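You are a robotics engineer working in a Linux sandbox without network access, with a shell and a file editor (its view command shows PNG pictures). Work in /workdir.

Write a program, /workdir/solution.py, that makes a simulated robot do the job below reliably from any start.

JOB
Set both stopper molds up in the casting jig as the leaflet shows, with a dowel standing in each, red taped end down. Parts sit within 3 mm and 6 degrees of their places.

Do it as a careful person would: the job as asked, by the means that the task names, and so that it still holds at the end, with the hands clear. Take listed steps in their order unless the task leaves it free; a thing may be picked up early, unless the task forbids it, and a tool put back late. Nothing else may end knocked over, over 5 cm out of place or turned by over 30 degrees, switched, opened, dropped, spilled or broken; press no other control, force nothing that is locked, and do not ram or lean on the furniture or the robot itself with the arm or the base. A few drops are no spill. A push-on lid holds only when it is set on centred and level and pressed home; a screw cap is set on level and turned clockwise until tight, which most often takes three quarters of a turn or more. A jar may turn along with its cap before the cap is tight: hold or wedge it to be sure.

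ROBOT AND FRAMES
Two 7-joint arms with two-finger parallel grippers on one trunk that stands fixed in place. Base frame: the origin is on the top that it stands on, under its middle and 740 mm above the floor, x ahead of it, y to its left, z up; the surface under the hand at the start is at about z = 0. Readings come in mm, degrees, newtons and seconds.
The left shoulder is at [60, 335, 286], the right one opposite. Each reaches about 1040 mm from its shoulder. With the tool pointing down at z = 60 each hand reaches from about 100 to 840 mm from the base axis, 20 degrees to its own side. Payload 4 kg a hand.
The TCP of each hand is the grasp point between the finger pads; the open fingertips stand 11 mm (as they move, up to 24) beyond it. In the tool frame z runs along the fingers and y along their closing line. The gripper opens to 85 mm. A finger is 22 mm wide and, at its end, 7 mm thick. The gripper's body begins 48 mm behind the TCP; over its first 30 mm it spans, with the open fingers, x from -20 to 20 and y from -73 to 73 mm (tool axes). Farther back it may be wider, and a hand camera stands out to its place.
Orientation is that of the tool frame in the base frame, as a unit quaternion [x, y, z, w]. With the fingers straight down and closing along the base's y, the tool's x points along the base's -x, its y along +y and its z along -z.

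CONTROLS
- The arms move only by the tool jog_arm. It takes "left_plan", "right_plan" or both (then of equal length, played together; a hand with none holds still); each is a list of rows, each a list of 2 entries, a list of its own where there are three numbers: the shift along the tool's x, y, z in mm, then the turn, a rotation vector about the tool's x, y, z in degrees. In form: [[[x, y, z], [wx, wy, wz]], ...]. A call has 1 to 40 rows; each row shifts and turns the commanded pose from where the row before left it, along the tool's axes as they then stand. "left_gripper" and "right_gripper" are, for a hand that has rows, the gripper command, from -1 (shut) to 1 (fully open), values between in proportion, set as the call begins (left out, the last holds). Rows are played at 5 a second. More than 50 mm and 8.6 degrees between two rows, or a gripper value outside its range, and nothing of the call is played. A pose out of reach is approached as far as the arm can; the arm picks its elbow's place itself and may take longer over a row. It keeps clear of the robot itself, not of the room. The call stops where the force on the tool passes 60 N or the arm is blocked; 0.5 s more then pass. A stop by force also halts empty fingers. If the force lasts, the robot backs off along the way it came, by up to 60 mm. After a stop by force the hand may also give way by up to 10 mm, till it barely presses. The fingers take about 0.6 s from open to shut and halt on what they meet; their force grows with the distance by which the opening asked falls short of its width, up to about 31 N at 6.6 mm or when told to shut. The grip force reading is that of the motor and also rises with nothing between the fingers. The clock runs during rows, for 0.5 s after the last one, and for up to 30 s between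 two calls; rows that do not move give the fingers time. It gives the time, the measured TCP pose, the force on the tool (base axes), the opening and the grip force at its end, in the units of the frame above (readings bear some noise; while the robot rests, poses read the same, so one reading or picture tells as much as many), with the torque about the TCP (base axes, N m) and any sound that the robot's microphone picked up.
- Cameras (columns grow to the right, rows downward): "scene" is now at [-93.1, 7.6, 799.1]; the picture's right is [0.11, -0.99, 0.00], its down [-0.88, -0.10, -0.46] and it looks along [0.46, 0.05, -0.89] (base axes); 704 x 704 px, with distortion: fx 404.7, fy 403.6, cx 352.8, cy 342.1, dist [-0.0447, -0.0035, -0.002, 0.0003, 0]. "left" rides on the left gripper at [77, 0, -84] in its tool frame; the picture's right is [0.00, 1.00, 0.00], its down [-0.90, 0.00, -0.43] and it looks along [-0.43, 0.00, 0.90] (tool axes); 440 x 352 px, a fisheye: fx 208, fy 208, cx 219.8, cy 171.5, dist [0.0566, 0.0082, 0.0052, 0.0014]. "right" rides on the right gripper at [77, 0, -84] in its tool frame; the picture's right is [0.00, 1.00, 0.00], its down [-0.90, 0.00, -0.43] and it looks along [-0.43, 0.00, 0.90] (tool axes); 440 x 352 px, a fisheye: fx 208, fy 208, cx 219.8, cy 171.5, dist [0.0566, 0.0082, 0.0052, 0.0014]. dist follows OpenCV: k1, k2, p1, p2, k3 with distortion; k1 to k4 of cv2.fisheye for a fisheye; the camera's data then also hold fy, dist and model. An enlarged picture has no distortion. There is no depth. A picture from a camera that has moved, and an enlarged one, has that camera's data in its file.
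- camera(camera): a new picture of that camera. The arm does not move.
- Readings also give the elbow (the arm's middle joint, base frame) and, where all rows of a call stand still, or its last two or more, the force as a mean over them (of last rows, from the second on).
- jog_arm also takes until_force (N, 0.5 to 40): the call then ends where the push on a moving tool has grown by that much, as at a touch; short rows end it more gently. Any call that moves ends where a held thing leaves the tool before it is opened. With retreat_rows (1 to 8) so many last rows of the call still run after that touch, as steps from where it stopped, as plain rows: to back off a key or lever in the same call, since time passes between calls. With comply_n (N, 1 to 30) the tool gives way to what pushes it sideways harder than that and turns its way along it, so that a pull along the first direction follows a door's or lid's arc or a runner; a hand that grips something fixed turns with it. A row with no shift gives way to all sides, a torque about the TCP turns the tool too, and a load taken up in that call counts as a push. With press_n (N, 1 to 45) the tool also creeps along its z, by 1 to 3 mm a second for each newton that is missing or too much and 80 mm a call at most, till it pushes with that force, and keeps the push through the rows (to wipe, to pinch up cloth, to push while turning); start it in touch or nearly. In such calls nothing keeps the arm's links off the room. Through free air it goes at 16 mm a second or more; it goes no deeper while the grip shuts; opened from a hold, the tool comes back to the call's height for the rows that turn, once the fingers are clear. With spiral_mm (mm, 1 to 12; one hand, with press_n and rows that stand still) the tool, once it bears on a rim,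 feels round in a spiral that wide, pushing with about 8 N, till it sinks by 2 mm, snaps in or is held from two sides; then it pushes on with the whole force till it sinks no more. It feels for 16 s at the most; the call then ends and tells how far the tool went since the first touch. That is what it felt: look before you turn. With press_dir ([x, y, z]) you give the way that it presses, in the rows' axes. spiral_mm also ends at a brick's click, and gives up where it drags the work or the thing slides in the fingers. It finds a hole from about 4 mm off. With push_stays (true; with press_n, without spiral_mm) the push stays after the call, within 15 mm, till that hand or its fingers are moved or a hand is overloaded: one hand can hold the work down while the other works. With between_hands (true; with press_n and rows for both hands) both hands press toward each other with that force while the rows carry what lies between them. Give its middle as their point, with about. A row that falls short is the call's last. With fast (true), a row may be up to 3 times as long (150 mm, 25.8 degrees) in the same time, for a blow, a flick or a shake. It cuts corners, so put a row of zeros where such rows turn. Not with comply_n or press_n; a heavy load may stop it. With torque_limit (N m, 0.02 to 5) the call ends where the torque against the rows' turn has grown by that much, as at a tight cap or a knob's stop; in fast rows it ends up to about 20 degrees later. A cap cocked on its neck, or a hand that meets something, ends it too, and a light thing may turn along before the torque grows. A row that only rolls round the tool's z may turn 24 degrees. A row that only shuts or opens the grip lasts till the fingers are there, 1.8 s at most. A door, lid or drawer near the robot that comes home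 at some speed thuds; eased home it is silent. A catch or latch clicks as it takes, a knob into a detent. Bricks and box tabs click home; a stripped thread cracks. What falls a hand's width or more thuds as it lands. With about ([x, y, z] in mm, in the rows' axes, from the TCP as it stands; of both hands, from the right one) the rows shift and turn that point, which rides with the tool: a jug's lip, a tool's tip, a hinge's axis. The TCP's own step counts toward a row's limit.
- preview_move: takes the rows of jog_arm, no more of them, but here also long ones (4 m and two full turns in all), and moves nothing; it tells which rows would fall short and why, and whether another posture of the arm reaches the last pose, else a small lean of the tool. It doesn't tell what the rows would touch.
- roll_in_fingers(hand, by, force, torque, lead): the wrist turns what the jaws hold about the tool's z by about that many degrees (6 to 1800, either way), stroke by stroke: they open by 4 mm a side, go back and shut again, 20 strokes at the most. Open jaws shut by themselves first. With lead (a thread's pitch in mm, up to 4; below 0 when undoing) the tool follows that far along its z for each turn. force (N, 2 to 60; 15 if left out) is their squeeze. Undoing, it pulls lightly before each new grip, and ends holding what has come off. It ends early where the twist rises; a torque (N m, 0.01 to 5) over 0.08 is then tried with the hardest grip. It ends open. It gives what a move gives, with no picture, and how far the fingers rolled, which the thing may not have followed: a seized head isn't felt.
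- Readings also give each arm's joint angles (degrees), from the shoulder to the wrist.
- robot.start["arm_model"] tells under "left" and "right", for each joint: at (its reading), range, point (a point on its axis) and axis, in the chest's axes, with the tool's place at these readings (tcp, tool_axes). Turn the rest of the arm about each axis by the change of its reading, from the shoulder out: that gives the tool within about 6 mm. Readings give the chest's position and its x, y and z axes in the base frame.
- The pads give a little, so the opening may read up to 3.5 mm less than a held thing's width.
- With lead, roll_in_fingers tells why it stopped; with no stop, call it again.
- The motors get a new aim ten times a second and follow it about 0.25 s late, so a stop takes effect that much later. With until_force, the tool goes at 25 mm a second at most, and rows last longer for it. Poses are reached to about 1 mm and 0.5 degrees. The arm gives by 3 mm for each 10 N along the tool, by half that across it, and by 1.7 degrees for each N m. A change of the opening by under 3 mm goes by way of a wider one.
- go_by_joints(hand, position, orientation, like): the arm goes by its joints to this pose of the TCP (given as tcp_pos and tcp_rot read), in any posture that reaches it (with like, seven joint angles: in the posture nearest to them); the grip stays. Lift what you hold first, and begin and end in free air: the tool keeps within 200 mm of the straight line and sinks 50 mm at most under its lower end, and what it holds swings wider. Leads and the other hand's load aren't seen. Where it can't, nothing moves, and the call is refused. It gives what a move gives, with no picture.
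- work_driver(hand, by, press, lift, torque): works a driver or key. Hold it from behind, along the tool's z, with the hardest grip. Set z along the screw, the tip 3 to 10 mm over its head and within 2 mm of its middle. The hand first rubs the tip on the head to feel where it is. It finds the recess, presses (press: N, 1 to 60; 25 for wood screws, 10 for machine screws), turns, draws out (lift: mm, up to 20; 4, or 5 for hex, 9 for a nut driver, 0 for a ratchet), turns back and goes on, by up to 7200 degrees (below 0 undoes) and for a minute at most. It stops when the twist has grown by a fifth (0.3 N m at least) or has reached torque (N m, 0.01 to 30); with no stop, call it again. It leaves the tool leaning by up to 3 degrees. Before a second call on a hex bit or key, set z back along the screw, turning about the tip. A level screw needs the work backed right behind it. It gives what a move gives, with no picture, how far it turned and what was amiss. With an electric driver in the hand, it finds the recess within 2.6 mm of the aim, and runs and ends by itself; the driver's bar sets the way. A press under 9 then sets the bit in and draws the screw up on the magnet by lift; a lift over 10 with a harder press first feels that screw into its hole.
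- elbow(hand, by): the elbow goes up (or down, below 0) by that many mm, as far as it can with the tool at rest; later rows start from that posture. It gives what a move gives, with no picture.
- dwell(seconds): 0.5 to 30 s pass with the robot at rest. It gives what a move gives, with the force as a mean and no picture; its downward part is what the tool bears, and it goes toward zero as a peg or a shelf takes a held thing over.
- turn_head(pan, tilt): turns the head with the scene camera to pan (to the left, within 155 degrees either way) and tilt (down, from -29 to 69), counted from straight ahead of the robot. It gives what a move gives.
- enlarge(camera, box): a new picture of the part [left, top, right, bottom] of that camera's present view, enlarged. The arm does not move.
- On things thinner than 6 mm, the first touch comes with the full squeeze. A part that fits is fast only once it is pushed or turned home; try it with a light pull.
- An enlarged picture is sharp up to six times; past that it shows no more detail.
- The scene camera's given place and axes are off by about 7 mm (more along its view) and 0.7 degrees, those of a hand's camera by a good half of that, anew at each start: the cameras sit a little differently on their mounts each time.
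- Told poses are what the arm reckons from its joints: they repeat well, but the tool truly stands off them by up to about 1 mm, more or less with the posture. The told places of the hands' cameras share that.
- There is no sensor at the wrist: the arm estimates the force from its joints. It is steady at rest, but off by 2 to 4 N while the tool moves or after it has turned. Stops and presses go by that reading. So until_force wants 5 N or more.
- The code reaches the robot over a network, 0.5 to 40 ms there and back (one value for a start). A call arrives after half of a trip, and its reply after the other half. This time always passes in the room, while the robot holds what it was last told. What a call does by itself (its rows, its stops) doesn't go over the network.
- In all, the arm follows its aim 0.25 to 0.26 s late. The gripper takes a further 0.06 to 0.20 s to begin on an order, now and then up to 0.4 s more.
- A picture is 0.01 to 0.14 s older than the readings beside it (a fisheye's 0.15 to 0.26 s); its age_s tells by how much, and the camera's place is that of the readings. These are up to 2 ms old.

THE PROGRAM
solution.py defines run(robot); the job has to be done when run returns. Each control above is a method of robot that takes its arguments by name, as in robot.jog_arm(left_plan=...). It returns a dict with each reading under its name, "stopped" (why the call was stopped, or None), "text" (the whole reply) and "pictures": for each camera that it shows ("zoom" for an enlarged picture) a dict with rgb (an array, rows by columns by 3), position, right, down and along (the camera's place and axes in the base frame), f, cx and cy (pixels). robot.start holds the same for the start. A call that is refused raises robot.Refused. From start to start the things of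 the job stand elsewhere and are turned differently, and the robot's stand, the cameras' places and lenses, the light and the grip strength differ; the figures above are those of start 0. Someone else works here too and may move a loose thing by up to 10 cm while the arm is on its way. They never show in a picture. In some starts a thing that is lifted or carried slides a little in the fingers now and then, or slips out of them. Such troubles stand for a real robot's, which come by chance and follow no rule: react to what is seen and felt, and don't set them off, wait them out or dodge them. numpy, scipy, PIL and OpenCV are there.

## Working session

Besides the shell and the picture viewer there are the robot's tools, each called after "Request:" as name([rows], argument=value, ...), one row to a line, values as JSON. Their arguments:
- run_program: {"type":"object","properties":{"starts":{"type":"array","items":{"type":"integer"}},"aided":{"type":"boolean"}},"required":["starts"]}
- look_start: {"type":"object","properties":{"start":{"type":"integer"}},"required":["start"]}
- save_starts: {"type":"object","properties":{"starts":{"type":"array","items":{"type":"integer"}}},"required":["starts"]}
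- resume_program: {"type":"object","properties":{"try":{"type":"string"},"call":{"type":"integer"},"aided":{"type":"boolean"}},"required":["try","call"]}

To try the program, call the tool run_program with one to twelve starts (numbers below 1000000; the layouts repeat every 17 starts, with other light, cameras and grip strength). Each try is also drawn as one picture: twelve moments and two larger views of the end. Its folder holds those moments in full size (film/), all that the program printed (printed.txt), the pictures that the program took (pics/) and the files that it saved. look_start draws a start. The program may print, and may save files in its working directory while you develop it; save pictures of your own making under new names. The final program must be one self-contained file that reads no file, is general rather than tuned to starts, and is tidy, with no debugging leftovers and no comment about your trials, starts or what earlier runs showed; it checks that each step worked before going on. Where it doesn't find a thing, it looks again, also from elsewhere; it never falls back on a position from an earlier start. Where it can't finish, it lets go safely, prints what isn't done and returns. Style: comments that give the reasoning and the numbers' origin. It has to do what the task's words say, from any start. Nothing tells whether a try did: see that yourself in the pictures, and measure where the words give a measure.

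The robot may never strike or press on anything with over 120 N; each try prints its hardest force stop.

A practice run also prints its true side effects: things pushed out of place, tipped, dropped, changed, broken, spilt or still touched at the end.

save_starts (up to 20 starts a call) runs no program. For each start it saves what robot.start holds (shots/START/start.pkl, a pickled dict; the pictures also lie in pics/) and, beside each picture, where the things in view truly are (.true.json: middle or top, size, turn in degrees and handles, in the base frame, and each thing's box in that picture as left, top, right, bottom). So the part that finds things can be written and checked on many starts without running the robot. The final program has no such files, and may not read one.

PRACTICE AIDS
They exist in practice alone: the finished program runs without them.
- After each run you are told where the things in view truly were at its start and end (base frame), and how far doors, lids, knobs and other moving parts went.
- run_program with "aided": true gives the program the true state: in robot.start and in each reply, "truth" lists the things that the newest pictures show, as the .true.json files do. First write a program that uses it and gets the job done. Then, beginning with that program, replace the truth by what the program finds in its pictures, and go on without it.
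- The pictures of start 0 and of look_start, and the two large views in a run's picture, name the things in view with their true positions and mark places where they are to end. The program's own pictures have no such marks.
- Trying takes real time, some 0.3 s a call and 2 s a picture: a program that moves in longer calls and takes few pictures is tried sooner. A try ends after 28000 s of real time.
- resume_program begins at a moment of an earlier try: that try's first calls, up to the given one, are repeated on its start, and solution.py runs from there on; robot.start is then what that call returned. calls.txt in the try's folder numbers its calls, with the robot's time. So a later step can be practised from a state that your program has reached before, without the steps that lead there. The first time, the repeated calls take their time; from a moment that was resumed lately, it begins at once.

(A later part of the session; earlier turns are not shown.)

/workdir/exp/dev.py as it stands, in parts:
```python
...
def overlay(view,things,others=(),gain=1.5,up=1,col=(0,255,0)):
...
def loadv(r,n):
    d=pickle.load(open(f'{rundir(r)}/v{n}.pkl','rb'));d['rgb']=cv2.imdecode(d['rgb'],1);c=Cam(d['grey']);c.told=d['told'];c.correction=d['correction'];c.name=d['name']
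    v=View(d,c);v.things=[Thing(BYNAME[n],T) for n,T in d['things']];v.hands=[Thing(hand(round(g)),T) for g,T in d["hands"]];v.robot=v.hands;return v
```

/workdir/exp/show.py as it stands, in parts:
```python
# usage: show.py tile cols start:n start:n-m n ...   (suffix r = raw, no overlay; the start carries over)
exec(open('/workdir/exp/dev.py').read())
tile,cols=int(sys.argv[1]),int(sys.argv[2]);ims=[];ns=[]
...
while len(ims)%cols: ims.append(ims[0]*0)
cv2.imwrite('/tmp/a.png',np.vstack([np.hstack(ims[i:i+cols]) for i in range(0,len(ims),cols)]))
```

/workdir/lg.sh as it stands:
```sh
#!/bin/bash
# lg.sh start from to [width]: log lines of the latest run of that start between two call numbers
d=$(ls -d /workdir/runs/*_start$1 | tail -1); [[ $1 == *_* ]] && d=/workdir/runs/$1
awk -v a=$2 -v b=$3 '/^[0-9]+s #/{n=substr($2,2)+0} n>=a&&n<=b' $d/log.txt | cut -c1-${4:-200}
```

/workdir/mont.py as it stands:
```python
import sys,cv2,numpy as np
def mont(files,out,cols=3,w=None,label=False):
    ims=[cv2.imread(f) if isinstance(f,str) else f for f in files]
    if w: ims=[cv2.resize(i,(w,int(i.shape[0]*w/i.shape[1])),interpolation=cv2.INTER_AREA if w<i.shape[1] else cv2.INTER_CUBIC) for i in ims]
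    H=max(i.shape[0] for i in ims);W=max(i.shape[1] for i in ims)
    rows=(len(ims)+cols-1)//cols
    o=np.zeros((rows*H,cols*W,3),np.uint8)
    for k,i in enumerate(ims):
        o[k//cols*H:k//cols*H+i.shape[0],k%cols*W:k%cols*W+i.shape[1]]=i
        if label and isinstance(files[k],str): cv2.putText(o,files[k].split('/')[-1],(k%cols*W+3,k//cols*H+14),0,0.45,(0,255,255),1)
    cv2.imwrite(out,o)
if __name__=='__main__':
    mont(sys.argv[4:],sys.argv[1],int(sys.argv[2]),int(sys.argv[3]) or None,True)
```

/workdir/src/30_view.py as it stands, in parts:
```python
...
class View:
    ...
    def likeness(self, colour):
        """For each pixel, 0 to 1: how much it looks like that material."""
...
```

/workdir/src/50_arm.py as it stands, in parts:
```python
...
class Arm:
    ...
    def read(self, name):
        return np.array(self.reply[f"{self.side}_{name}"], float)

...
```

Request:
run_program(starts=[5,7,8,9,15])

```text
start 5: the program ran to its end; ended at 1192 s after 697 calls; force stops 0; side effects: none; picture: runs/021_start5/film.png
truly, at the start (base frame, mm): mold half middle [69.0, 185.0, 23.0], turned -75.0 degrees; mold half middle [100.0, 64.0, 23.0], turned 40.0 degrees; mold half middle [315.0, 205.0, 23.0], turned -95.0 degrees; mold half middle [167.0, 314.0, 23.0], turned 127.0 degrees; mold collar middle [442.0, 409.0, 10.0], turned 142.0 degrees; upright middle [410.0, -296.0, 62.0], turned -96.0 degrees; taped dowel middle [250.0, -135.0, 89.0], turned -90.0 degrees; upright middle [448.0, -217.0, 62.0], turned 112.0 degrees; taped dowel middle [250.0, -215.0, 89.0], turned -90.0 degrees; bridge bar middle [370.0, 61.0, 10.0], turned -89.0 degrees; leaflet middle [516.0, 57.0, 133.0], turned -91.0 degrees; brass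 post middle [292.0, -340.0, 93.0], turned -90.0 degrees
truly, at the end (base frame, mm): mold half middle [291.0, 380.0, 23.0], turned 45.0 degrees; mold half middle [329.0, 301.0, 23.0], turned 1.0 degrees; mold half middle [315.0, 205.0, 23.0], turned -95.0 degrees; mold half middle [246.0, 128.0, 33.0], turned 90.0 degrees; mold collar middle [442.0, 409.0, 10.0], turned 142.0 degrees; upright middle [410.0, -296.0, 62.0], turned -96.0 degrees; taped dowel middle [250.0, -135.0, 89.0], turned -90.0 degrees; upright middle [448.0, -217.0, 62.0], turned 112.0 degrees; taped dowel middle [250.0, -215.0, 89.0], turned -90.0 degrees; bridge bar middle [370.0, 61.0, 10.0], turned -89.0 degrees; red scrap tray middle [230.0, 830.0, 13.0], turned -90.0 degrees; walnut base middle [235.0, -660.0, 13.0], turned -90.0 degrees; amber pane middle [370.0, 845.0, 52.0], turned -90.0 degrees; raindrop middle [143.0, -574.0, 18.0], turned -90.0 degrees; lantern frame middle [315.0, 1080.0, 107.0], turned -90.0 degrees; amber pane middle [315.0, 1028.0, 56.0], turned 0.0 degrees
left rear mold half: the part has slid so that the fingers would be in the way
left rear mold half: the part does not go in
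left rear mold half: the part does not go in
left rear mold half: the part does not go in
left rear mold half: the part does not go in
left rear mold half: the part does not go in
left rear mold half: the part does not go in
left rear mold half: the part does not go in
left rear mold half: the part has slid so that the fingers would be in the way
left rear mold half: the part does not go in
Stopping: the left rear mold half could not be set.
Not done: left rear mold half, right rear mold half, left front mold half, right front mold half, collar, left upright, right upright, bridge bar, left dowel, right dowel.

start 7: the program ran to its end; ended at 907 s after 678 calls; force stops 0; side effects: none; picture: runs/021_start7/film.png
truly, at the start (base frame, mm): mold half middle [212.0, 200.0, 23.0], turned 21.0 degrees; mold half middle [174.0, 111.0, 23.0], turned -85.0 degrees; mold half middle [455.0, 160.0, 23.0], turned 83.0 degrees; mold half middle [398.0, 111.0, 23.0], turned 94.0 degrees; mold collar middle [424.0, 334.0, 10.0], turned -110.0 degrees; upright middle [229.0, -181.0, 62.0], turned 23.0 degrees; taped dowel middle [350.0, -235.0, 89.0], turned -90.0 degrees; upright middle [478.0, -302.0, 62.0], turned 32.0 degrees; taped dowel middle [350.0, -315.0, 89.0], turned -90.0 degrees; bridge bar middle [151.0, -138.0, 10.0], turned 102.0 degrees; leaflet middle [620.0, 4.0, 133.0], turned -89.0 degrees; brass post middle [392.0, -440.0, 93.0], turned -90.0 degrees; long stem middle [392.0, -480.0, 55.0], turned -90.0 degrees; short stem middle [348.0, -460.0, 35.0], turned -90.0 degrees; short stem middle [348.0, -500.0, 35.0], turned -90.0 degrees; long stem middle [392.0, -520.0, 55.0], turned -90.0 degrees
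truly, at the end (base frame, mm): mold half middle [324.0, 28.0, 33.0], turned -90.0 degrees; mold half middle [346.0, -68.0, 33.0], turned 90.0 degrees; mold half middle [324.0, -68.0, 33.0], turned -90.0 degrees; mold half middle [346.0, 28.0, 33.0], turned 90.0 degrees; mold collar middle [335.0, -20.0, 34.0], turned 90.0 degrees; upright middle [335.0, 98.0, 72.0], turned 90.0 degrees; taped dowel middle [350.0, -235.0, 89.0], turned -90.0 degrees; upright middle [335.0, -138.0, 72.0], turned -90.0 degrees; taped dowel middle [350.0, -315.0, 89.0], turned -90.0 degrees; bridge bar middle [335.0, -20.0, 120.0], turned -90.0 degrees; raindrop middle [243.0, -674.0, 18.0], turned -90.0 degrees; lantern roof middle [415.0, 980.0, 138.0], turned -90.0 degrees; walnut base middle [335.0, -760.0, 13.0], turned -90.0 degrees; raindrop middle [243.0, -618.0, 18.0], turned -90.0 degrees; red scrap tray middle [330.0, 730.0, 13.0], turned -90.0 degrees; lantern frame middle [415.0, 980.0, 107.0], turned -90.0 degrees
right upright: the part is not where the hand expected it
right upright: the part is not where the hand expected it
right upright: the part is not where the hand expected it
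right upright: the part is not where the hand expected it
left dowel: things are not where they were
left dowel: things are not where they were
left dowel: things are not where they were
left dowel: things are not where they were
left dowel: things are not where they were
left dowel: things are not where they were
left dowel: things are not where they were
left dowel: things are not where they were
left dowel: things are not where they were
left dowel: things are not where they were
Stopping: the left dowel could not be set.
Not done: left dowel, right dowel.

start 8: the program ran to its end; ended at 971 s after 651 calls; force stops 0; side effects: none; picture: runs/021_start8/film.png
truly, at the start (base frame, mm): mold half middle [412.0, 158.0, 23.0], turned 104.0 degrees; mold half middle [269.0, 174.0, 23.0], turned -37.0 degrees; mold half middle [116.0, 32.0, 23.0], turned 59.0 degrees; mold half middle [160.0, 280.0, 23.0], turned 178.0 degrees; mold collar middle [289.0, 352.0, 10.0], turned -11.0 degrees; upright middle [151.0, -153.0, 62.0], turned -61.0 degrees; taped dowel middle [300.0, -235.0, 89.0], turned -90.0 degrees; upright middle [129.0, -265.0, 62.0], turned 6.0 degrees; taped dowel middle [300.0, -315.0, 89.0], turned -90.0 degrees; bridge bar middle [178.0, 30.0, 10.0], turned 88.0 degrees; leaflet middle [519.0, -130.0, 133.0], turned -91.0 degrees; brass post middle [342.0, -440.0, 93.0], turned -90.0 degrees; long stem middle [342.0, -480.0, 55.0], turned -90.0 degrees; short stem middle [298.0, -460.0, 35.0], turned -90.0 degrees; long stem middle [342.0, -520.0, 55.0], turned -90.0 degrees; brass post middle [342.0, -560.0, 93.0], turned -90.0 degrees
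truly, at the end (base frame, mm): mold half middle [273.0, 28.0, 33.0], turned -90.0 degrees; mold half middle [274.0, -68.0, 33.0], turned -90.0 degrees; mold half middle [295.0, -68.0, 33.0], turned 90.0 degrees; mold half middle [295.0, 28.0, 33.0], turned 90.0 degrees; mold collar middle [284.0, -19.0, 34.0], turned -90.0 degrees; upright middle [285.0, 98.0, 72.0], turned 90.0 degrees; taped dowel middle [300.0, -235.0, 89.0], turned -90.0 degrees; upright middle [285.0, -138.0, 72.0], turned 90.0 degrees; taped dowel middle [300.0, -315.0, 89.0], turned -90.0 degrees; bridge bar middle [285.0, -20.0, 120.0], turned -90.0 degrees; raindrop middle [193.0, -674.0, 18.0], turned -90.0 degrees; walnut base middle [285.0, -760.0, 13.0], turned -90.0 degrees; red scrap tray middle [280.0, 730.0, 13.0], turned -90.0 degrees; raindrop middle [193.0, -618.0, 18.0], turned -90.0 degrees; brass post middle [342.0, -560.0, 93.0], turned -90.0 degrees; amber pane middle [420.0, 745.0, 52.0], turned -90.0 degrees
left rear mold half: there is no clear way for the arm
left rear mold half: there is no clear way for the arm
left rear mold half: there is no clear way for the arm
left rear mold half: there is no clear way for the arm
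left rear mold half: there is no clear way for the arm
left rear mold half: there is no clear way for the arm
left rear mold half: there is no clear way for the arm
left dowel: things are not where they were
left dowel: things are not where they were
left dowel: things are not where they were
left dowel: things are not where they were
left dowel: things are not where they were
left dowel: things are not where they were
left dowel: things are not where they were
left dowel: things are not where they were
left dowel: things are not where they were
left dowel: things are not where they were
Stopping: the left dowel could not be set.
Not done: left dowel, right dowel.

start 9: the program ran to its end; ended at 978 s after 619 calls; force stops 0; side effects: none; picture: runs/021_start9/film.png
truly, at the start (base frame, mm): mold half middle [168.0, 152.0, 23.0], turned 147.0 degrees; mold half middle [353.0, 415.0, 23.0], turned -103.0 degrees; mold half middle [89.0, 198.0, 23.0], turned 169.0 degrees; mold half middle [427.0, 108.0, 23.0], turned -49.0 degrees; mold collar middle [246.0, 307.0, 10.0], turned -9.0 degrees; upright middle [423.0, 14.0, 62.0], turned -106.0 degrees; taped dowel middle [300.0, -185.0, 89.0], turned -90.0 degrees; upright middle [400.0, -77.0, 62.0], turned 56.0 degrees; taped dowel middle [300.0, -265.0, 89.0], turned -90.0 degrees; bridge bar middle [121.0, -97.0, 10.0], turned -86.0 degrees; leaflet middle [569.0, -1.0, 133.0], turned -89.0 degrees; brass post middle [342.0, -390.0, 93.0], turned -90.0 degrees; long stem middle [342.0, -430.0, 55.0], turned -90.0 degrees; short stem middle [298.0, -410.0, 35.0], turned -90.0 degrees; long stem middle [342.0, -470.0, 55.0], turned -90.0 degrees
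truly, at the end (base frame, mm): mold half middle [297.0, -18.0, 33.0], turned 90.0 degrees; mold half middle [296.0, 78.0, 33.0], turned 91.0 degrees; mold half middle [275.0, -18.0, 33.0], turned -90.0 degrees; mold half middle [274.0, 78.0, 33.0], turned -89.0 degrees; mold collar middle [285.0, 30.0, 34.0], turned -89.0 degrees; upright middle [285.0, -88.0, 72.0], turned 90.0 degrees; taped dowel middle [300.0, -185.0, 89.0], turned -90.0 degrees; upright middle [285.0, 148.0, 72.0], turned -90.0 degrees; taped dowel middle [300.0, -265.0, 89.0], turned -90.0 degrees; bridge bar middle [285.0, 30.0, 120.0], turned 90.0 degrees; red scrap tray middle [280.0, 780.0, 13.0], turned -90.0 degrees; walnut base middle [285.0, -710.0, 13.0], turned -90.0 degrees; raindrop middle [193.0, -624.0, 18.0], turned -90.0 degrees; thumb nut middle [417.0, 978.0, 131.0], turned -90.0 degrees; lantern roof middle [365.0, 1030.0, 138.0], turned -90.0 degrees; lantern frame middle [365.0, 1030.0, 107.0], turned -90.0 degrees
left rear mold half: there is no clear way for the arm
left rear mold half: there is no clear way for the arm
left rear mold half: the part is not to be made out in the fingers
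right rear mold half: the part is not where the hand expected it
collar: there is no clear way for the arm
collar: there is no clear way for the arm
collar: there is no clear way for the arm
left upright: the part left the fingers
left dowel: things are not where they were
Stopping: no mold half is to be seen.
Not done: left rear mold half, left dowel, right dowel.

start 15: the program ran to its end; ended at 924 s after 606 calls; force stops 0; side effects: none; picture: runs/021_start15/film.png
truly, at the start (base frame, mm): mold half middle [87.0, 37.0, 23.0], turned -32.0 degrees; mold half middle [111.0, 133.0, 23.0], turned -160.0 degrees; mold half middle [93.0, 230.0, 23.0], turned -48.0 degrees; mold half middle [104.0, -67.0, 23.0], turned 103.0 degrees; mold collar middle [549.0, 154.0, 10.0], turned -95.0 degrees; upright middle [244.0, -431.0, 62.0], turned 106.0 degrees; taped dowel middle [350.0, -335.0, 89.0], turned -90.0 degrees; upright middle [399.0, -282.0, 62.0], turned 142.0 degrees; taped dowel middle [350.0, -415.0, 89.0], turned -90.0 degrees; bridge bar middle [224.0, -168.0, 10.0], turned -87.0 degrees; brass post middle [392.0, -540.0, 93.0], turned -90.0 degrees; leaflet middle [551.0, -181.0, 133.0], turned -90.0 degrees; long stem middle [392.0, -580.0, 55.0], turned -90.0 degrees; short stem middle [348.0, -560.0, 35.0], turned -90.0 degrees; long stem middle [392.0, -620.0, 55.0], turned -90.0 degrees; short stem middle [348.0, -600.0, 35.0], turned -90.0 degrees
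truly, at the end (base frame, mm): mold half middle [346.0, -72.0, 33.0], turned 90.0 degrees; mold half middle [324.0, -72.0, 33.0], turned -90.0 degrees; mold half middle [346.0, -168.0, 33.0], turned 90.0 degrees; mold half middle [324.0, -168.0, 33.0], turned -90.0 degrees; mold collar middle [335.0, -121.0, 34.0], turned 90.0 degrees; upright middle [335.0, -238.0, 72.0], turned -90.0 degrees; taped dowel middle [350.0, -335.0, 89.0], turned -90.0 degrees; upright middle [335.0, -2.0, 72.0], turned -90.0 degrees; taped dowel middle [350.0, -415.0, 89.0], turned -90.0 degrees; bridge bar middle [335.0, -120.0, 120.0], turned -90.0 degrees; raindrop middle [243.0, -774.0, 18.0], turned -90.0 degrees; lantern roof middle [415.0, 880.0, 138.0], turned -90.0 degrees; raindrop middle [243.0, -718.0, 18.0], turned -90.0 degrees; lantern frame middle [415.0, 880.0, 107.0], turned -90.0 degrees; brass post middle [392.0, -660.0, 93.0], turned -90.0 degrees; raindrop middle [243.0, -662.0, 18.0], turned -90.0 degrees
bridge bar: the part is not where the hand expected it
left dowel: things are not where they were
left dowel: things are not where they were
left dowel: things are not where they were
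left dowel: things are not where they were
left dowel: things are not where they were
left dowel: things are not where they were
left dowel: things are not where they were
left dowel: things are not where they were
left dowel: things are not where they were
left dowel: things are not where they were
Stopping: the left dowel could not be set.
Not done: left dowel, right dowel.
```

```bash
cd /workdir; for s in 7 8; do grep -h -m4 "rack <\|doubtful <dowel" runs/021_start$s/log.txt | cut -c1-200; done; echo; ./lg.sh 5 50 130 180 | grep -v "candidate\|find \|travel\|rack" | head -34
```

```text
70s #52   rack <dowel [352.5 -234.9 88.3] yaw -89.8 up [0 -0 1]> q0.96 f0.99 e70
70s #53   rack <dowel [352.6 -315.2 88.4] yaw -89.8 up [-0 -0 1]> q0.99 f0.99 e79
391s #289   doubtful <dowel [352.6 -315.2 88.4] yaw -89.8 up [-0 -0 1]> <dowel [349.0 -315.6 90.1] yaw -90.2 up [0.01 -0 1]> q0.99 f0.49 e115
391s #290   rack <dowel [348.7 -315.5 89.5] yaw -89.8 up [0.01 -0 1]> q0.99 f0.54 e113
69s #50   rack <dowel [301.3 -235.4 87.8] yaw -90.0 up [-0 -0 1]> q0.95 f0.99 e74
69s #51   rack <dowel [301.1 -315.6 87.7] yaw -90.0 up [-0 -0 1]> q0.98 f0.99 e80
425s #281   doubtful <dowel [301.1 -315.6 87.7] yaw -90.0 up [-0 -0 1]> <dowel [300.5 -316.0 88.0] yaw -90.0 up [0.01 0 1]> q0.98 f0.88 e38
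425s #282   rack <dowel [300.4 -316.2 88.6] yaw -90.0 up [-0 0 1]> q0.97 f0.89 e65

78s #57 > search [collar mold half bridge bar upright dowel]
78s #57 > attempt left rear mold half
78s #57 choose -> [Plan(left <mold half [168.1 313.8 23.1] yaw 127.1 up [0 -0 1]> tcp [173.5 317.9 40.9] lean 30/30 cam 37/-0 w 50 gc 0.0 open 70 cost 8.2) True] (2.0)
95s #64 look_at -> <mold half [167.9 313.6 23.8] yaw 127.1 up [-0 0.01 1]> q0.99 f1.00 e229 (0.3)
99s #67 look_at -> <mold half [167.8 313.3 23.9] yaw 127.2 up [-0 0 1]> q1.00 f1.00 e209 (0.4)
108s #74 in_hand -> <mold half [243.6 128.4 74.9] yaw 89.5 up [0 -0.01 1]> q0.75 f0.98 e214 (7.1)
108s #74 hold changed [-0.11 -0.6 0.59 0.07 0.51 -0]
118s #78 in_hand -> <mold half [243.7 127.9 52.0] yaw 89.5 up [-0 0.03 1]> q0.73 f0.96 e217 (7.5)
118s #78 hold changed [-0.08 0.17 0.3 -0.18 -1.32 0.14]
129s #84 steered 5 [0.83 0 -19.04 0.18 -1.46 0.28]
132s #85 lowered -4 True [-0.1 0.38 -0.43 0.26 -1.43 0.14] [20.0 42.0 -14 114.0 -8 51.0 -25.0]
138s #91 in place? <mold half [246.2 127.8 33.1] yaw 89.7 up [-0 0 1]> q0.95 f0.70 e236 [0.74 0.15]
138s #91 > survey
144s #95   doubtful <dowel [249.3 -135.6 88.0] yaw -90.2 up [-0 -0 1]> <dowel [249.9 -135.2 88.1] yaw -90.2 up [-0 -0.01 1]> q1.00 f0.85 e16
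144s #98 > inspect mold half [254.3 132.1 20]
161s #107   anyhow <mold half [246.0 127.8 33.8] yaw 89.8 up [0 0 1]> q0.80 f0.75 e187
161s #107 > inspect mold half [255.2 132.1 20.0]
161s #107 > inspect mold half [246.3 127.5 0]
161s #107 > attempt left rear mold half
161s #107 choose -> [Plan(right <mold half [99.7 64.0 23.4] yaw 39.5 up [0 0 1]> tcp [114.4 76.0 45.2] lean 0/0 cam 39/90 w 22 gc 4.0 open 42 cost 5.0) True] (1.6)
182s #115 look_at -> <mold half [99.6 63.6 23.7] yaw 39.5 up [0 -0 1]> q0.98 f1.00 e238 (0.4)
187s #118 look_at -> <mold half [99.4 63.6 23.8] yaw 39.5 up [0 -0 1]> q0.89 f1.00 e167 (0.4)
194s #125 in_hand -> <mold half [245.1 129.3 79.5] yaw 90.4 up [-0 -0.01 1]> q0.85 f0.94 e208 (2.2)
194s #125 hold changed [0.08 0.19 0.17 -0.2 -0.28 -0.29]
194s #125 ! attempt Trouble('the part has slid so that the fingers would be in the way')
194s #125 > put_aside
194s #125 > set_down T([330.0 300.0 0] cam 0 lean 180)
202s #130 in_hand -> <mold half [330.6 301.2 64.3] yaw 0.3 up [-0 0.01 1]> q0.95 f0.99 e225 (1.7)
202s #130 hold changed [1.27 0.29 0.11 0.54 -0.08 0.2]
```

```bash
cd /workdir; cat > exp/like.py <<'E'
# usage: like.py tile start:n:colour ...  (picture above its likeness)
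exec(open('/workdir/exp/dev.py').read())
tile=int(sys.argv[1]);cols=[]
for a in sys.argv[2:]:
    r,n,c=a.split(':');v=loadv(r,n)
    im=cv2.resize(overlay(v,[],gain=1.6),(tile,tile),interpolation=cv2.INTER_AREA);cv2.putText(im,a,(4,16),0,.5,(0,255,255),1)
    l=cv2.resize(cv2.cvtColor((v.likeness(c)*255).astype(np.uint8),cv2.COLOR_GRAY2BGR),(tile,tile),interpolation=cv2.INTER_AREA)
    cols.append(np.vstack([im,l]));print(a,v.camera.grey)
cv2.imwrite('/tmp/a.png',np.hstack(cols))
E
python exp/like.py 280 5:90:purple 5:91:purple 5:107:purple 7:289:red 8:281:red
```

```text
5:90:purple [105.13 109.26 115.91]
5:91:purple [94.91 89.83 90.39]
5:107:purple [122.88 120.22 123.72]
7:289:red [91.14 91.94 97.  ]
8:281:red [89.89 89.68 96.58]
```

View /tmp/a.png

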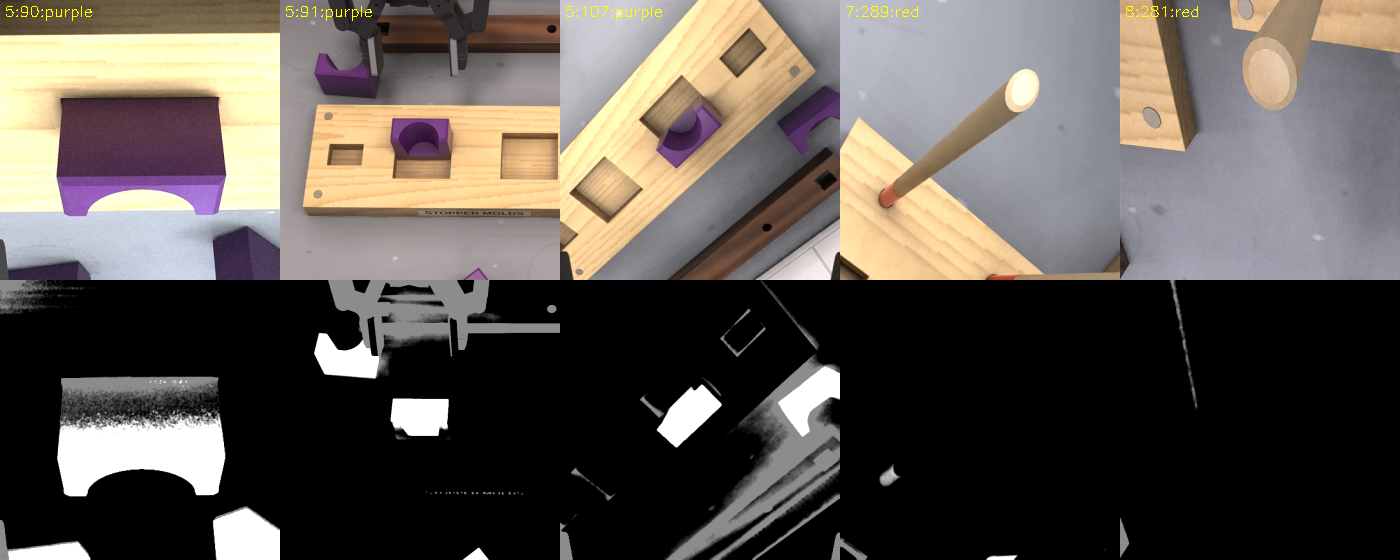

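```bash
cd /workdir && wc -l src/*.py && ls runs | tail -20
```

```text
    16 src/00_head.py
   105 src/10_geometry.py
   136 src/20_shape.py
    97 src/25_kit.py
   112 src/30_view.py
   146 src/40_fit.py
   288 src/45_find.py
   249 src/50_arm.py
   113 src/60_world.py
   233 src/65_plan.py
   196 src/70_eyes.py
   435 src/80_job.py
  2126 total
012_start3
012_start4
012_start6
013_start0
013_start4
013_start6
014_start6
015_start6
016_start6
017_start6
018_start0
018_start6
019_start6
020_start0
020_start6
021_start15
021_start5
021_start7
021_start8
021_start9
```

```bash
cd /workdir && cat src/00_head.py src/10_geometry.py src/20_shape.py src/25_kit.py
```

```text
"""Sets two stopper molds up in the casting jig."""
import collections
import contextlib
import functools
import itertools
from dataclasses import dataclass

import cv2
import numpy as np
from numpy.linalg import norm
from scipy import ndimage
from scipy.optimize import least_squares
from scipy.spatial import ConvexHull, cKDTree
from scipy.spatial.transform import Rotation


# ---------------------------------------------------------------------------
# Geometry.  Poses are 4x4 matrices; lengths are in mm and angles in degrees.
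# ---------------------------------------------------------------------------

def pose(position=(0, 0, 0), rotation=np.eye(3)):
    T = np.eye(4)
    T[:3, :3], T[:3, 3] = rotation, position
    return T


def shift(x=0.0, y=0.0, z=0.0):
    return pose((x, y, z))


def turn(x=0.0, y=0.0, z=0.0):
    """The turn given by a rotation vector."""
    return pose(rotation=cv2.Rodrigues(np.radians([x, y, z]))[0])


def nudge(v):
    """The pose made of the shift v[:3] and the turn v[3:]."""
    return shift(*v[:3]) @ turn(*v[3:6])


def inverse(T):
    return pose(-T[:3, :3].T @ T[:3, 3], T[:3, :3].T)


def carry(T, points):
    return np.asarray(points, float) @ T[:3, :3].T + T[:3, 3]


def rotvec(T):
    return Rotation.from_matrix(T[:3, :3]).as_rotvec(degrees=True)


def moved(T, v):
    """T shifted by v[:3] and turned by v[3:] about its own origin, both in the outer axes."""
    return pose(T[:3, 3] + v[:3], turn(*v[3:6])[:3, :3] @ T[:3, :3])


def difference(A, B):
    """The v for which moved(B, v) is A."""
    return np.r_[A[:3, 3] - B[:3, 3], rotvec(A @ inverse(B))]


def apart(A, B):
    """Distance and angle between two poses."""
    v = difference(A, B)
    return norm(v[:3]), norm(v[3:])


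def between(poses, mm=25.0, degrees=8.0):
    """The poses after the first, with so many between them that no step is larger than that."""
    found = []
    for begin, goal in zip(poses, poses[1:]):
        way = difference(goal, begin)
        count = int(max(norm(way[:3]) / mm, norm(way[3:]) / degrees)) + 1
        found += [moved(begin, way * k / count) for k in range(1, count + 1)]
    return found


def unit(v):
    return v / np.maximum(norm(v, axis=-1, keepdims=True), 1e-9)


def heading(v):
    return np.degrees(np.arctan2(v[1], v[0]))


def wrap(angle):
    return (angle + 180) % 360 - 180


def corners(xs, ys, zs):
    return np.array(list(itertools.product(xs, ys, zs)), float)


class Solid:
    """A convex body, given by its corner points."""

    def __init__(self, points):
        self.points = np.asarray(points, float)
        planes = np.unique(ConvexHull(self.points).equations.round(5), axis=0)
        self.normals, self.offsets = planes[:, :3], planes[:, 3]

    def distance(self, points):
        """How far points lie outside (below 0: inside); near a corner it errs on the short side."""
        return (points @ self.normals.T + self.offsets).max(-1)

    def hides(self, points, eye, grow):
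        """Whether the body, grown by so much, stands between each point and the eye."""
        outside = points @ self.normals.T + self.offsets - grow
        rate = (eye - points) @ self.normals.T
        rate[np.abs(rate) < 1e-9] = 1e-9
        crossing = -outside / rate
        enters = np.where(rate < 0, crossing, 0).max(1).clip(0)
        leaves = np.where(rate > 0, crossing, 1).min(1).clip(None, 1)
        return enters < leaves


def block(xs, ys, zs):
    return Solid(corners(xs, ys, zs))


# ---------------------------------------------------------------------------
# The shapes of the kit.  Each has its origin in the middle of its underside,
# x along its length and z up.
# ---------------------------------------------------------------------------

class Shape:
    """Convex solids for hiding and touching, and the edges that a camera can see."""

    def __init__(self, name, colour, solids, edges, alike=()):
        self.name, self.colour, self.solids = name, colour, solids
        self.edges = np.array(edges, float)
        self.points = np.vstack([s.points for s in solids])
        self.size = np.ptp(self.points, axis=0)
        self.middle = self.points.min(0) + self.size / 2
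        # The turns about its middle after which the shape is the same as before.
        self.symmetries = [np.eye(4)] + [shift(*self.middle) @ turn(*v) @ shift(*-self.middle)
                                         for v in alike]

    def edges_seen_from(self, eye):
        return self.edges

    def solids_seen_from(self, eye):
        """A hand's camera does not see its own housing."""
        return [s for s in self.solids if s.distance(eye) > 8]

    def hides(self, points, eye, grow):
        return np.any([s.hides(points, eye, grow) for s in self.solids_seen_from(eye)], axis=0)

    def cloud(self):
        """Points at most 5 mm apart all over the shape, for checks of clearance."""
        found = []
        for solid in self.solids:
            spans = zip(solid.points.min(0), solid.points.max(0))
            grid = corners(*[np.linspace(a, b, int((b - a) / 5) + 2) for a, b in spans])
            depth = solid.distance(grid)
            found += [grid[(depth < 0.1) & (depth > -3)], solid.points]
        found = np.vstack(found)
        return found[np.unique((found / 2.5).round(), axis=0, return_index=True)[1]]

    def rests(self):
        """The different ways in which it can lie on a level top, with its middle over the origin.

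        The first is the right way up.  Nothing stays standing that is over 7 times as high as wide.
        """
        found = []
        for v in ((0, 0), (90, 0), (-90, 0), (0, 90), (0, -90), (180, 0)):
            size = np.abs(carry(turn(*v), self.size))
            known = [(other @ s)[2, :3] for other in found for s in self.symmetries]
            if size[2] < 7 * size[:2].min() and not any(np.allclose(turn(*v)[2, :3], k) for k in known):
                found.append(shift(z=size[2] / 2) @ turn(*v) @ shift(*-self.middle))
        return found


class Rod(Shape):
    """A round shape: its two long edges lie where the line of sight grazes it."""

    def cloud(self):
        return np.vstack([arc(self.size[0] / 2, z, angles=range(0, 360, 60))
                          for z in np.arange(0, self.size[2] + 1, 5)])

    def edges_seen_from(self, eye):
        radius = self.size[0] / 2
        graze = np.arccos(min(1, radius / norm(eye[:2])))
        angles = np.arctan2(eye[1], eye[0]) + np.array([-graze, graze])
        sides = [corners([radius * np.cos(a)], [radius * np.sin(a)], [0, self.size[2]]) for a in angles]
        return np.concatenate([self.edges, sides])


@dataclass(eq=False)
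class Thing:
    """A shape at a pose in the base frame."""
    shape: Shape
    pose: np.ndarray

    @property
    def middle(self):
        return carry(self.pose, self.shape.middle)

    @property
    def points(self):
        return carry(self.pose, self.shape.points)

    def moved(self, v):
        """Shifted by v[:3], and turned by v[3:] about its middle."""
        return Thing(self.shape, moved(self.pose @ shift(*self.shape.middle), v) @ shift(*-self.shape.middle))


def ring(xs, ys, z):
    return np.array([[xs[0], ys[0], z], [xs[1], ys[0], z], [xs[1], ys[1], z], [xs[0], ys[1], z]], float)


def span(width, middle=0.0):
    return middle - width / 2, middle + width / 2


def arc(radius, z, x=0.0, y=0.0, angles=range(0, 360, 20)):
    a = np.radians(angles)
    return np.c_[x + radius * np.cos(a), y + radius * np.sin(a), np.full(len(a), z)]


def chain(points):
    return list(zip(points[:-1], points[1:]))


def loop(points):
    return list(zip(points, np.roll(points, -1, axis=0)))


def tube(*rings):
    """The edges round each ring and from each ring to the next."""
    return [e for r in rings for e in loop(r)] + [e for a, b in chain(rings) for e in zip(a, b)]


def plate(name, colour, size, recesses, bores=(), alike=()):
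    """A block with a row of recesses (x, y, length, width, floor height) and bores (x, y, diameter)."""
    xs, ys, zs = span(size[0]), span(size[1]), (0, size[2])
    edges = tube(*[ring(xs, ys, z) for z in zs])
    solids, begin = [], xs[0]
    for x, y, length, width, floor in sorted(recesses):
        along, across = span(length, x), span(width, y)
        edges += tube(ring(along, across, floor), ring(along, across, size[2]))
        solids.append(block((begin, along[0]), ys, zs))
        # The side walls reach 1 mm into their neighbours, so that no sight passes between them.
        wide = span(length + 2, x)
        solids += [block(wide, (ys[0], across[0]), zs), block(wide, (across[1], ys[1]), zs)]
        if floor:
            solids.append(block(wide, ys, (0, floor)))
        begin = along[1]
    solids.append(block((begin, xs[1]), ys, zs))
    edges += [e for x, y, diameter in bores for z in zs for e in loop(arc(diameter / 2, z, x, y))]
    return Shape(name, colour, solids, edges, alike)


# All sizes below were measured in enlarged pictures of the kit, to about 0.2 mm.
MOLD_X, UPRIGHT_X = 48.0, 118.0         # from the jig's middle to a pocket, and to a slot
JIG_TOP, JIG_FLOOR = 24.0, 10.0         # heights of its face, and of the floor of pockets and slots
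HALF_TOP, HALF_FLOOR = 46.0, 12.0       # heights of a mold half, and of the floor of its hollow
SHOULDER, TENON_TOP = 100.0, 124.0      # heights on an upright
BAR_HEIGHT = 20.0
DOWEL_LENGTH, TAPE_LENGTH = 170.0, 55.0
SIDES = (-1, 1)
HALF_TURNS = ((0, 0, 180), (180, 0, 0), (0, 180, 0))


def mold_half():
    """A block with a 2 mm chamfer round its top and half a cone cut out of its +y face."""
    foot, neck = (ring(span(49.8), span(21.8), z) for z in (0, HALF_TOP - 2))
    top = ring(span(46), span(18), HALF_TOP)
    mouth = arc(17.8, HALF_TOP, y=11, angles=np.linspace(186.5, 353.5, 13))
    floor = arc(13.5, HALF_FLOOR, y=10.9, angles=np.linspace(180, 360, 13))
    lips = arc(17.5, HALF_TOP - 2, y=10.9, angles=[180, 360])
    round_back = [3, 0, 1, 2]
    edges = (loop(foot) + list(zip(foot, neck)) + list(zip(neck, top)) + loop(floor)
             + chain(np.r_[floor[:1], lips[:1], neck[round_back], lips[1:], floor[-1:]])
             + loop(np.r_[top[round_back], mouth[::-1]]))
    # The wall is cut into convex wedges, each from a piece of the cone to the nearest corners.
    wedges = (([0, 2], [3, 0]), ([2, 4], [0]), ([4, 6], [0]), ([6], [0, 1]),
              ([6, 8], [1]), ([8, 10], [1]), ([10, 12], [1, 2]))
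    solids = [Solid(np.r_[mouth[a], floor[a], foot[c], neck[c], top[c]]) for a, c in wedges]
    return Shape("mold half", "purple", solids + [Solid(np.r_[foot, foot + [0, 0, HALF_FLOOR]])], edges)


def upright():
    """A post with a square tenon, whose tip has a 2 mm chamfer."""
    body = [ring(span(29.9), span(19.9), z) for z in (0, SHOULDER)]
    tenon = [ring(span(w), span(w), z) for w, z in ((14, SHOULDER), (14, TENON_TOP - 2), (10, TENON_TOP))]
    return Shape("upright", "oak", [Solid(np.vstack(body)), Solid(np.vstack(tenon))],
                 tube(*body) + tube(*tenon), HALF_TURNS[:1])


def dowel():
    """The taped end is at z = 0.  Both ends have a 1 mm chamfer."""
    rings = [arc(3, 0), arc(4, 1), arc(4, DOWEL_LENGTH - 1), arc(3, DOWEL_LENGTH)]
    edges = [e for r in rings + [arc(4, TAPE_LENGTH)] for e in loop(r)]
    return Rod("dowel", "dowel", [Solid(np.vstack(rings))], edges, [(0, 0, a) for a in range(30, 360, 30)])


def leaflet():
    """A 420 x 300 mm sheet that leans at 60 degrees on a prop; the origin is under its lower edge."""
    sheet = carry(shift(z=3) @ turn(x=60), ring(span(420), (0, 300), 0))
    return Shape("leaflet", "paper", [Solid(np.r_[sheet, ring(span(420), (0, 195), 0)])], loop(sheet))


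HALF, UPRIGHT, DOWEL, LEAFLET = mold_half(), upright(), dowel(), leaflet()
JIG = plate("jig", "pine", (299.8, 99.8, JIG_TOP),
            [(s * x, 0, length, width, JIG_FLOOR) for s in SIDES
             for x, length, width in ((MOLD_X, 51.1, 45.1), (UPRIGHT_X, 30.9, 20.9))], alike=HALF_TURNS[:1])
RACK = plate("dowel rack", "pine", (149.9, 89.9, 26), [(s * 40, 22, 31.5, 21.5, 4) for s in SIDES])
RACK_HOLES = [shift(s * 40, -25, 4) for s in SIDES]
COLLAR = plate("collar", "blue", (155.8, 53.8, 20), [(s * MOLD_X, 0, 51.2, 45.2, 0) for s in SIDES],
               alike=HALF_TURNS)
BAR = plate("bridge bar", "walnut", (275.8, 31.8, BAR_HEIGHT),
            [(s * UPRIGHT_X, 0, 15.5, 15.5, 0) for s in SIDES],
            bores=[(s * MOLD_X, 0, 9.4) for s in SIDES], alike=HALF_TURNS)


def post(radius, heights, x=0.0, y=0.0):
    return Solid(np.vstack([arc(radius, z, x, y, range(0, 360, 30)) for z in heights]))


def fingertip(gap):
    """How far beyond the TCP the fingers end: they swing on 57 mm links, from 11 (open) to 24."""
    return np.sqrt(57.0 ** 2 - (gap / 2 - 6) ** 2) - 33


@functools.lru_cache(maxsize=None)
def hand(gap):
    """The gripper and wrist in the tool frame, measured in pictures of them from two sides."""
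    y, z = gap / 2, fingertip(gap)
    solids = []
    for s in SIDES:
        links = [(x * width, s * b, c) for x in SIDES for width, b, c in (
            (20, y + 1, z - 39), (20, y + 15, z - 39), (14, y + 31, z - 44), (14, y + 31, z - 53),
            (14, 68, -82), (14, 68, -98), (20, 5, -85))]
        solids += [block(span(22), (s * y, s * (y + 7)), (z - 38, z)),
                   block(span(16), (s * (y + 6), s * (y + 14.5)), (z - 40, z - 6)), Solid(links)]
    palm = Solid(np.r_[ring(span(40), span(40), -46), ring(span(40), span(84), -78), ring(span(76), span(84), -112)])
    return Shape("hand", None, solids + [
        palm, post(47, (-355, -110)), block((-54, -30), span(36), (-122, -84)),
        block((30, 100), span(36), (-118, -74)), block((30, 82), span(94), (-175, -126))], [])


# The robot's own fixed parts: the foot, bracket and pole of the head, and the arms' bases.
TRUNK = Shape("trunk", None, [post(49, (0, 65)), block((-60, 77), span(62), (60, 116)),
                              Solid(np.r_[arc(22, 110, x=-5), arc(22, 720, x=-125)])], [])
ARM_BASE = Shape("arm base", None, [post(52, (0, 200)), post(85, (200, 345))], [])
# The part of the table that the hands reach, and a little more.
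WORK_AREA = block((-100, 750), span(1300), span(10))
```

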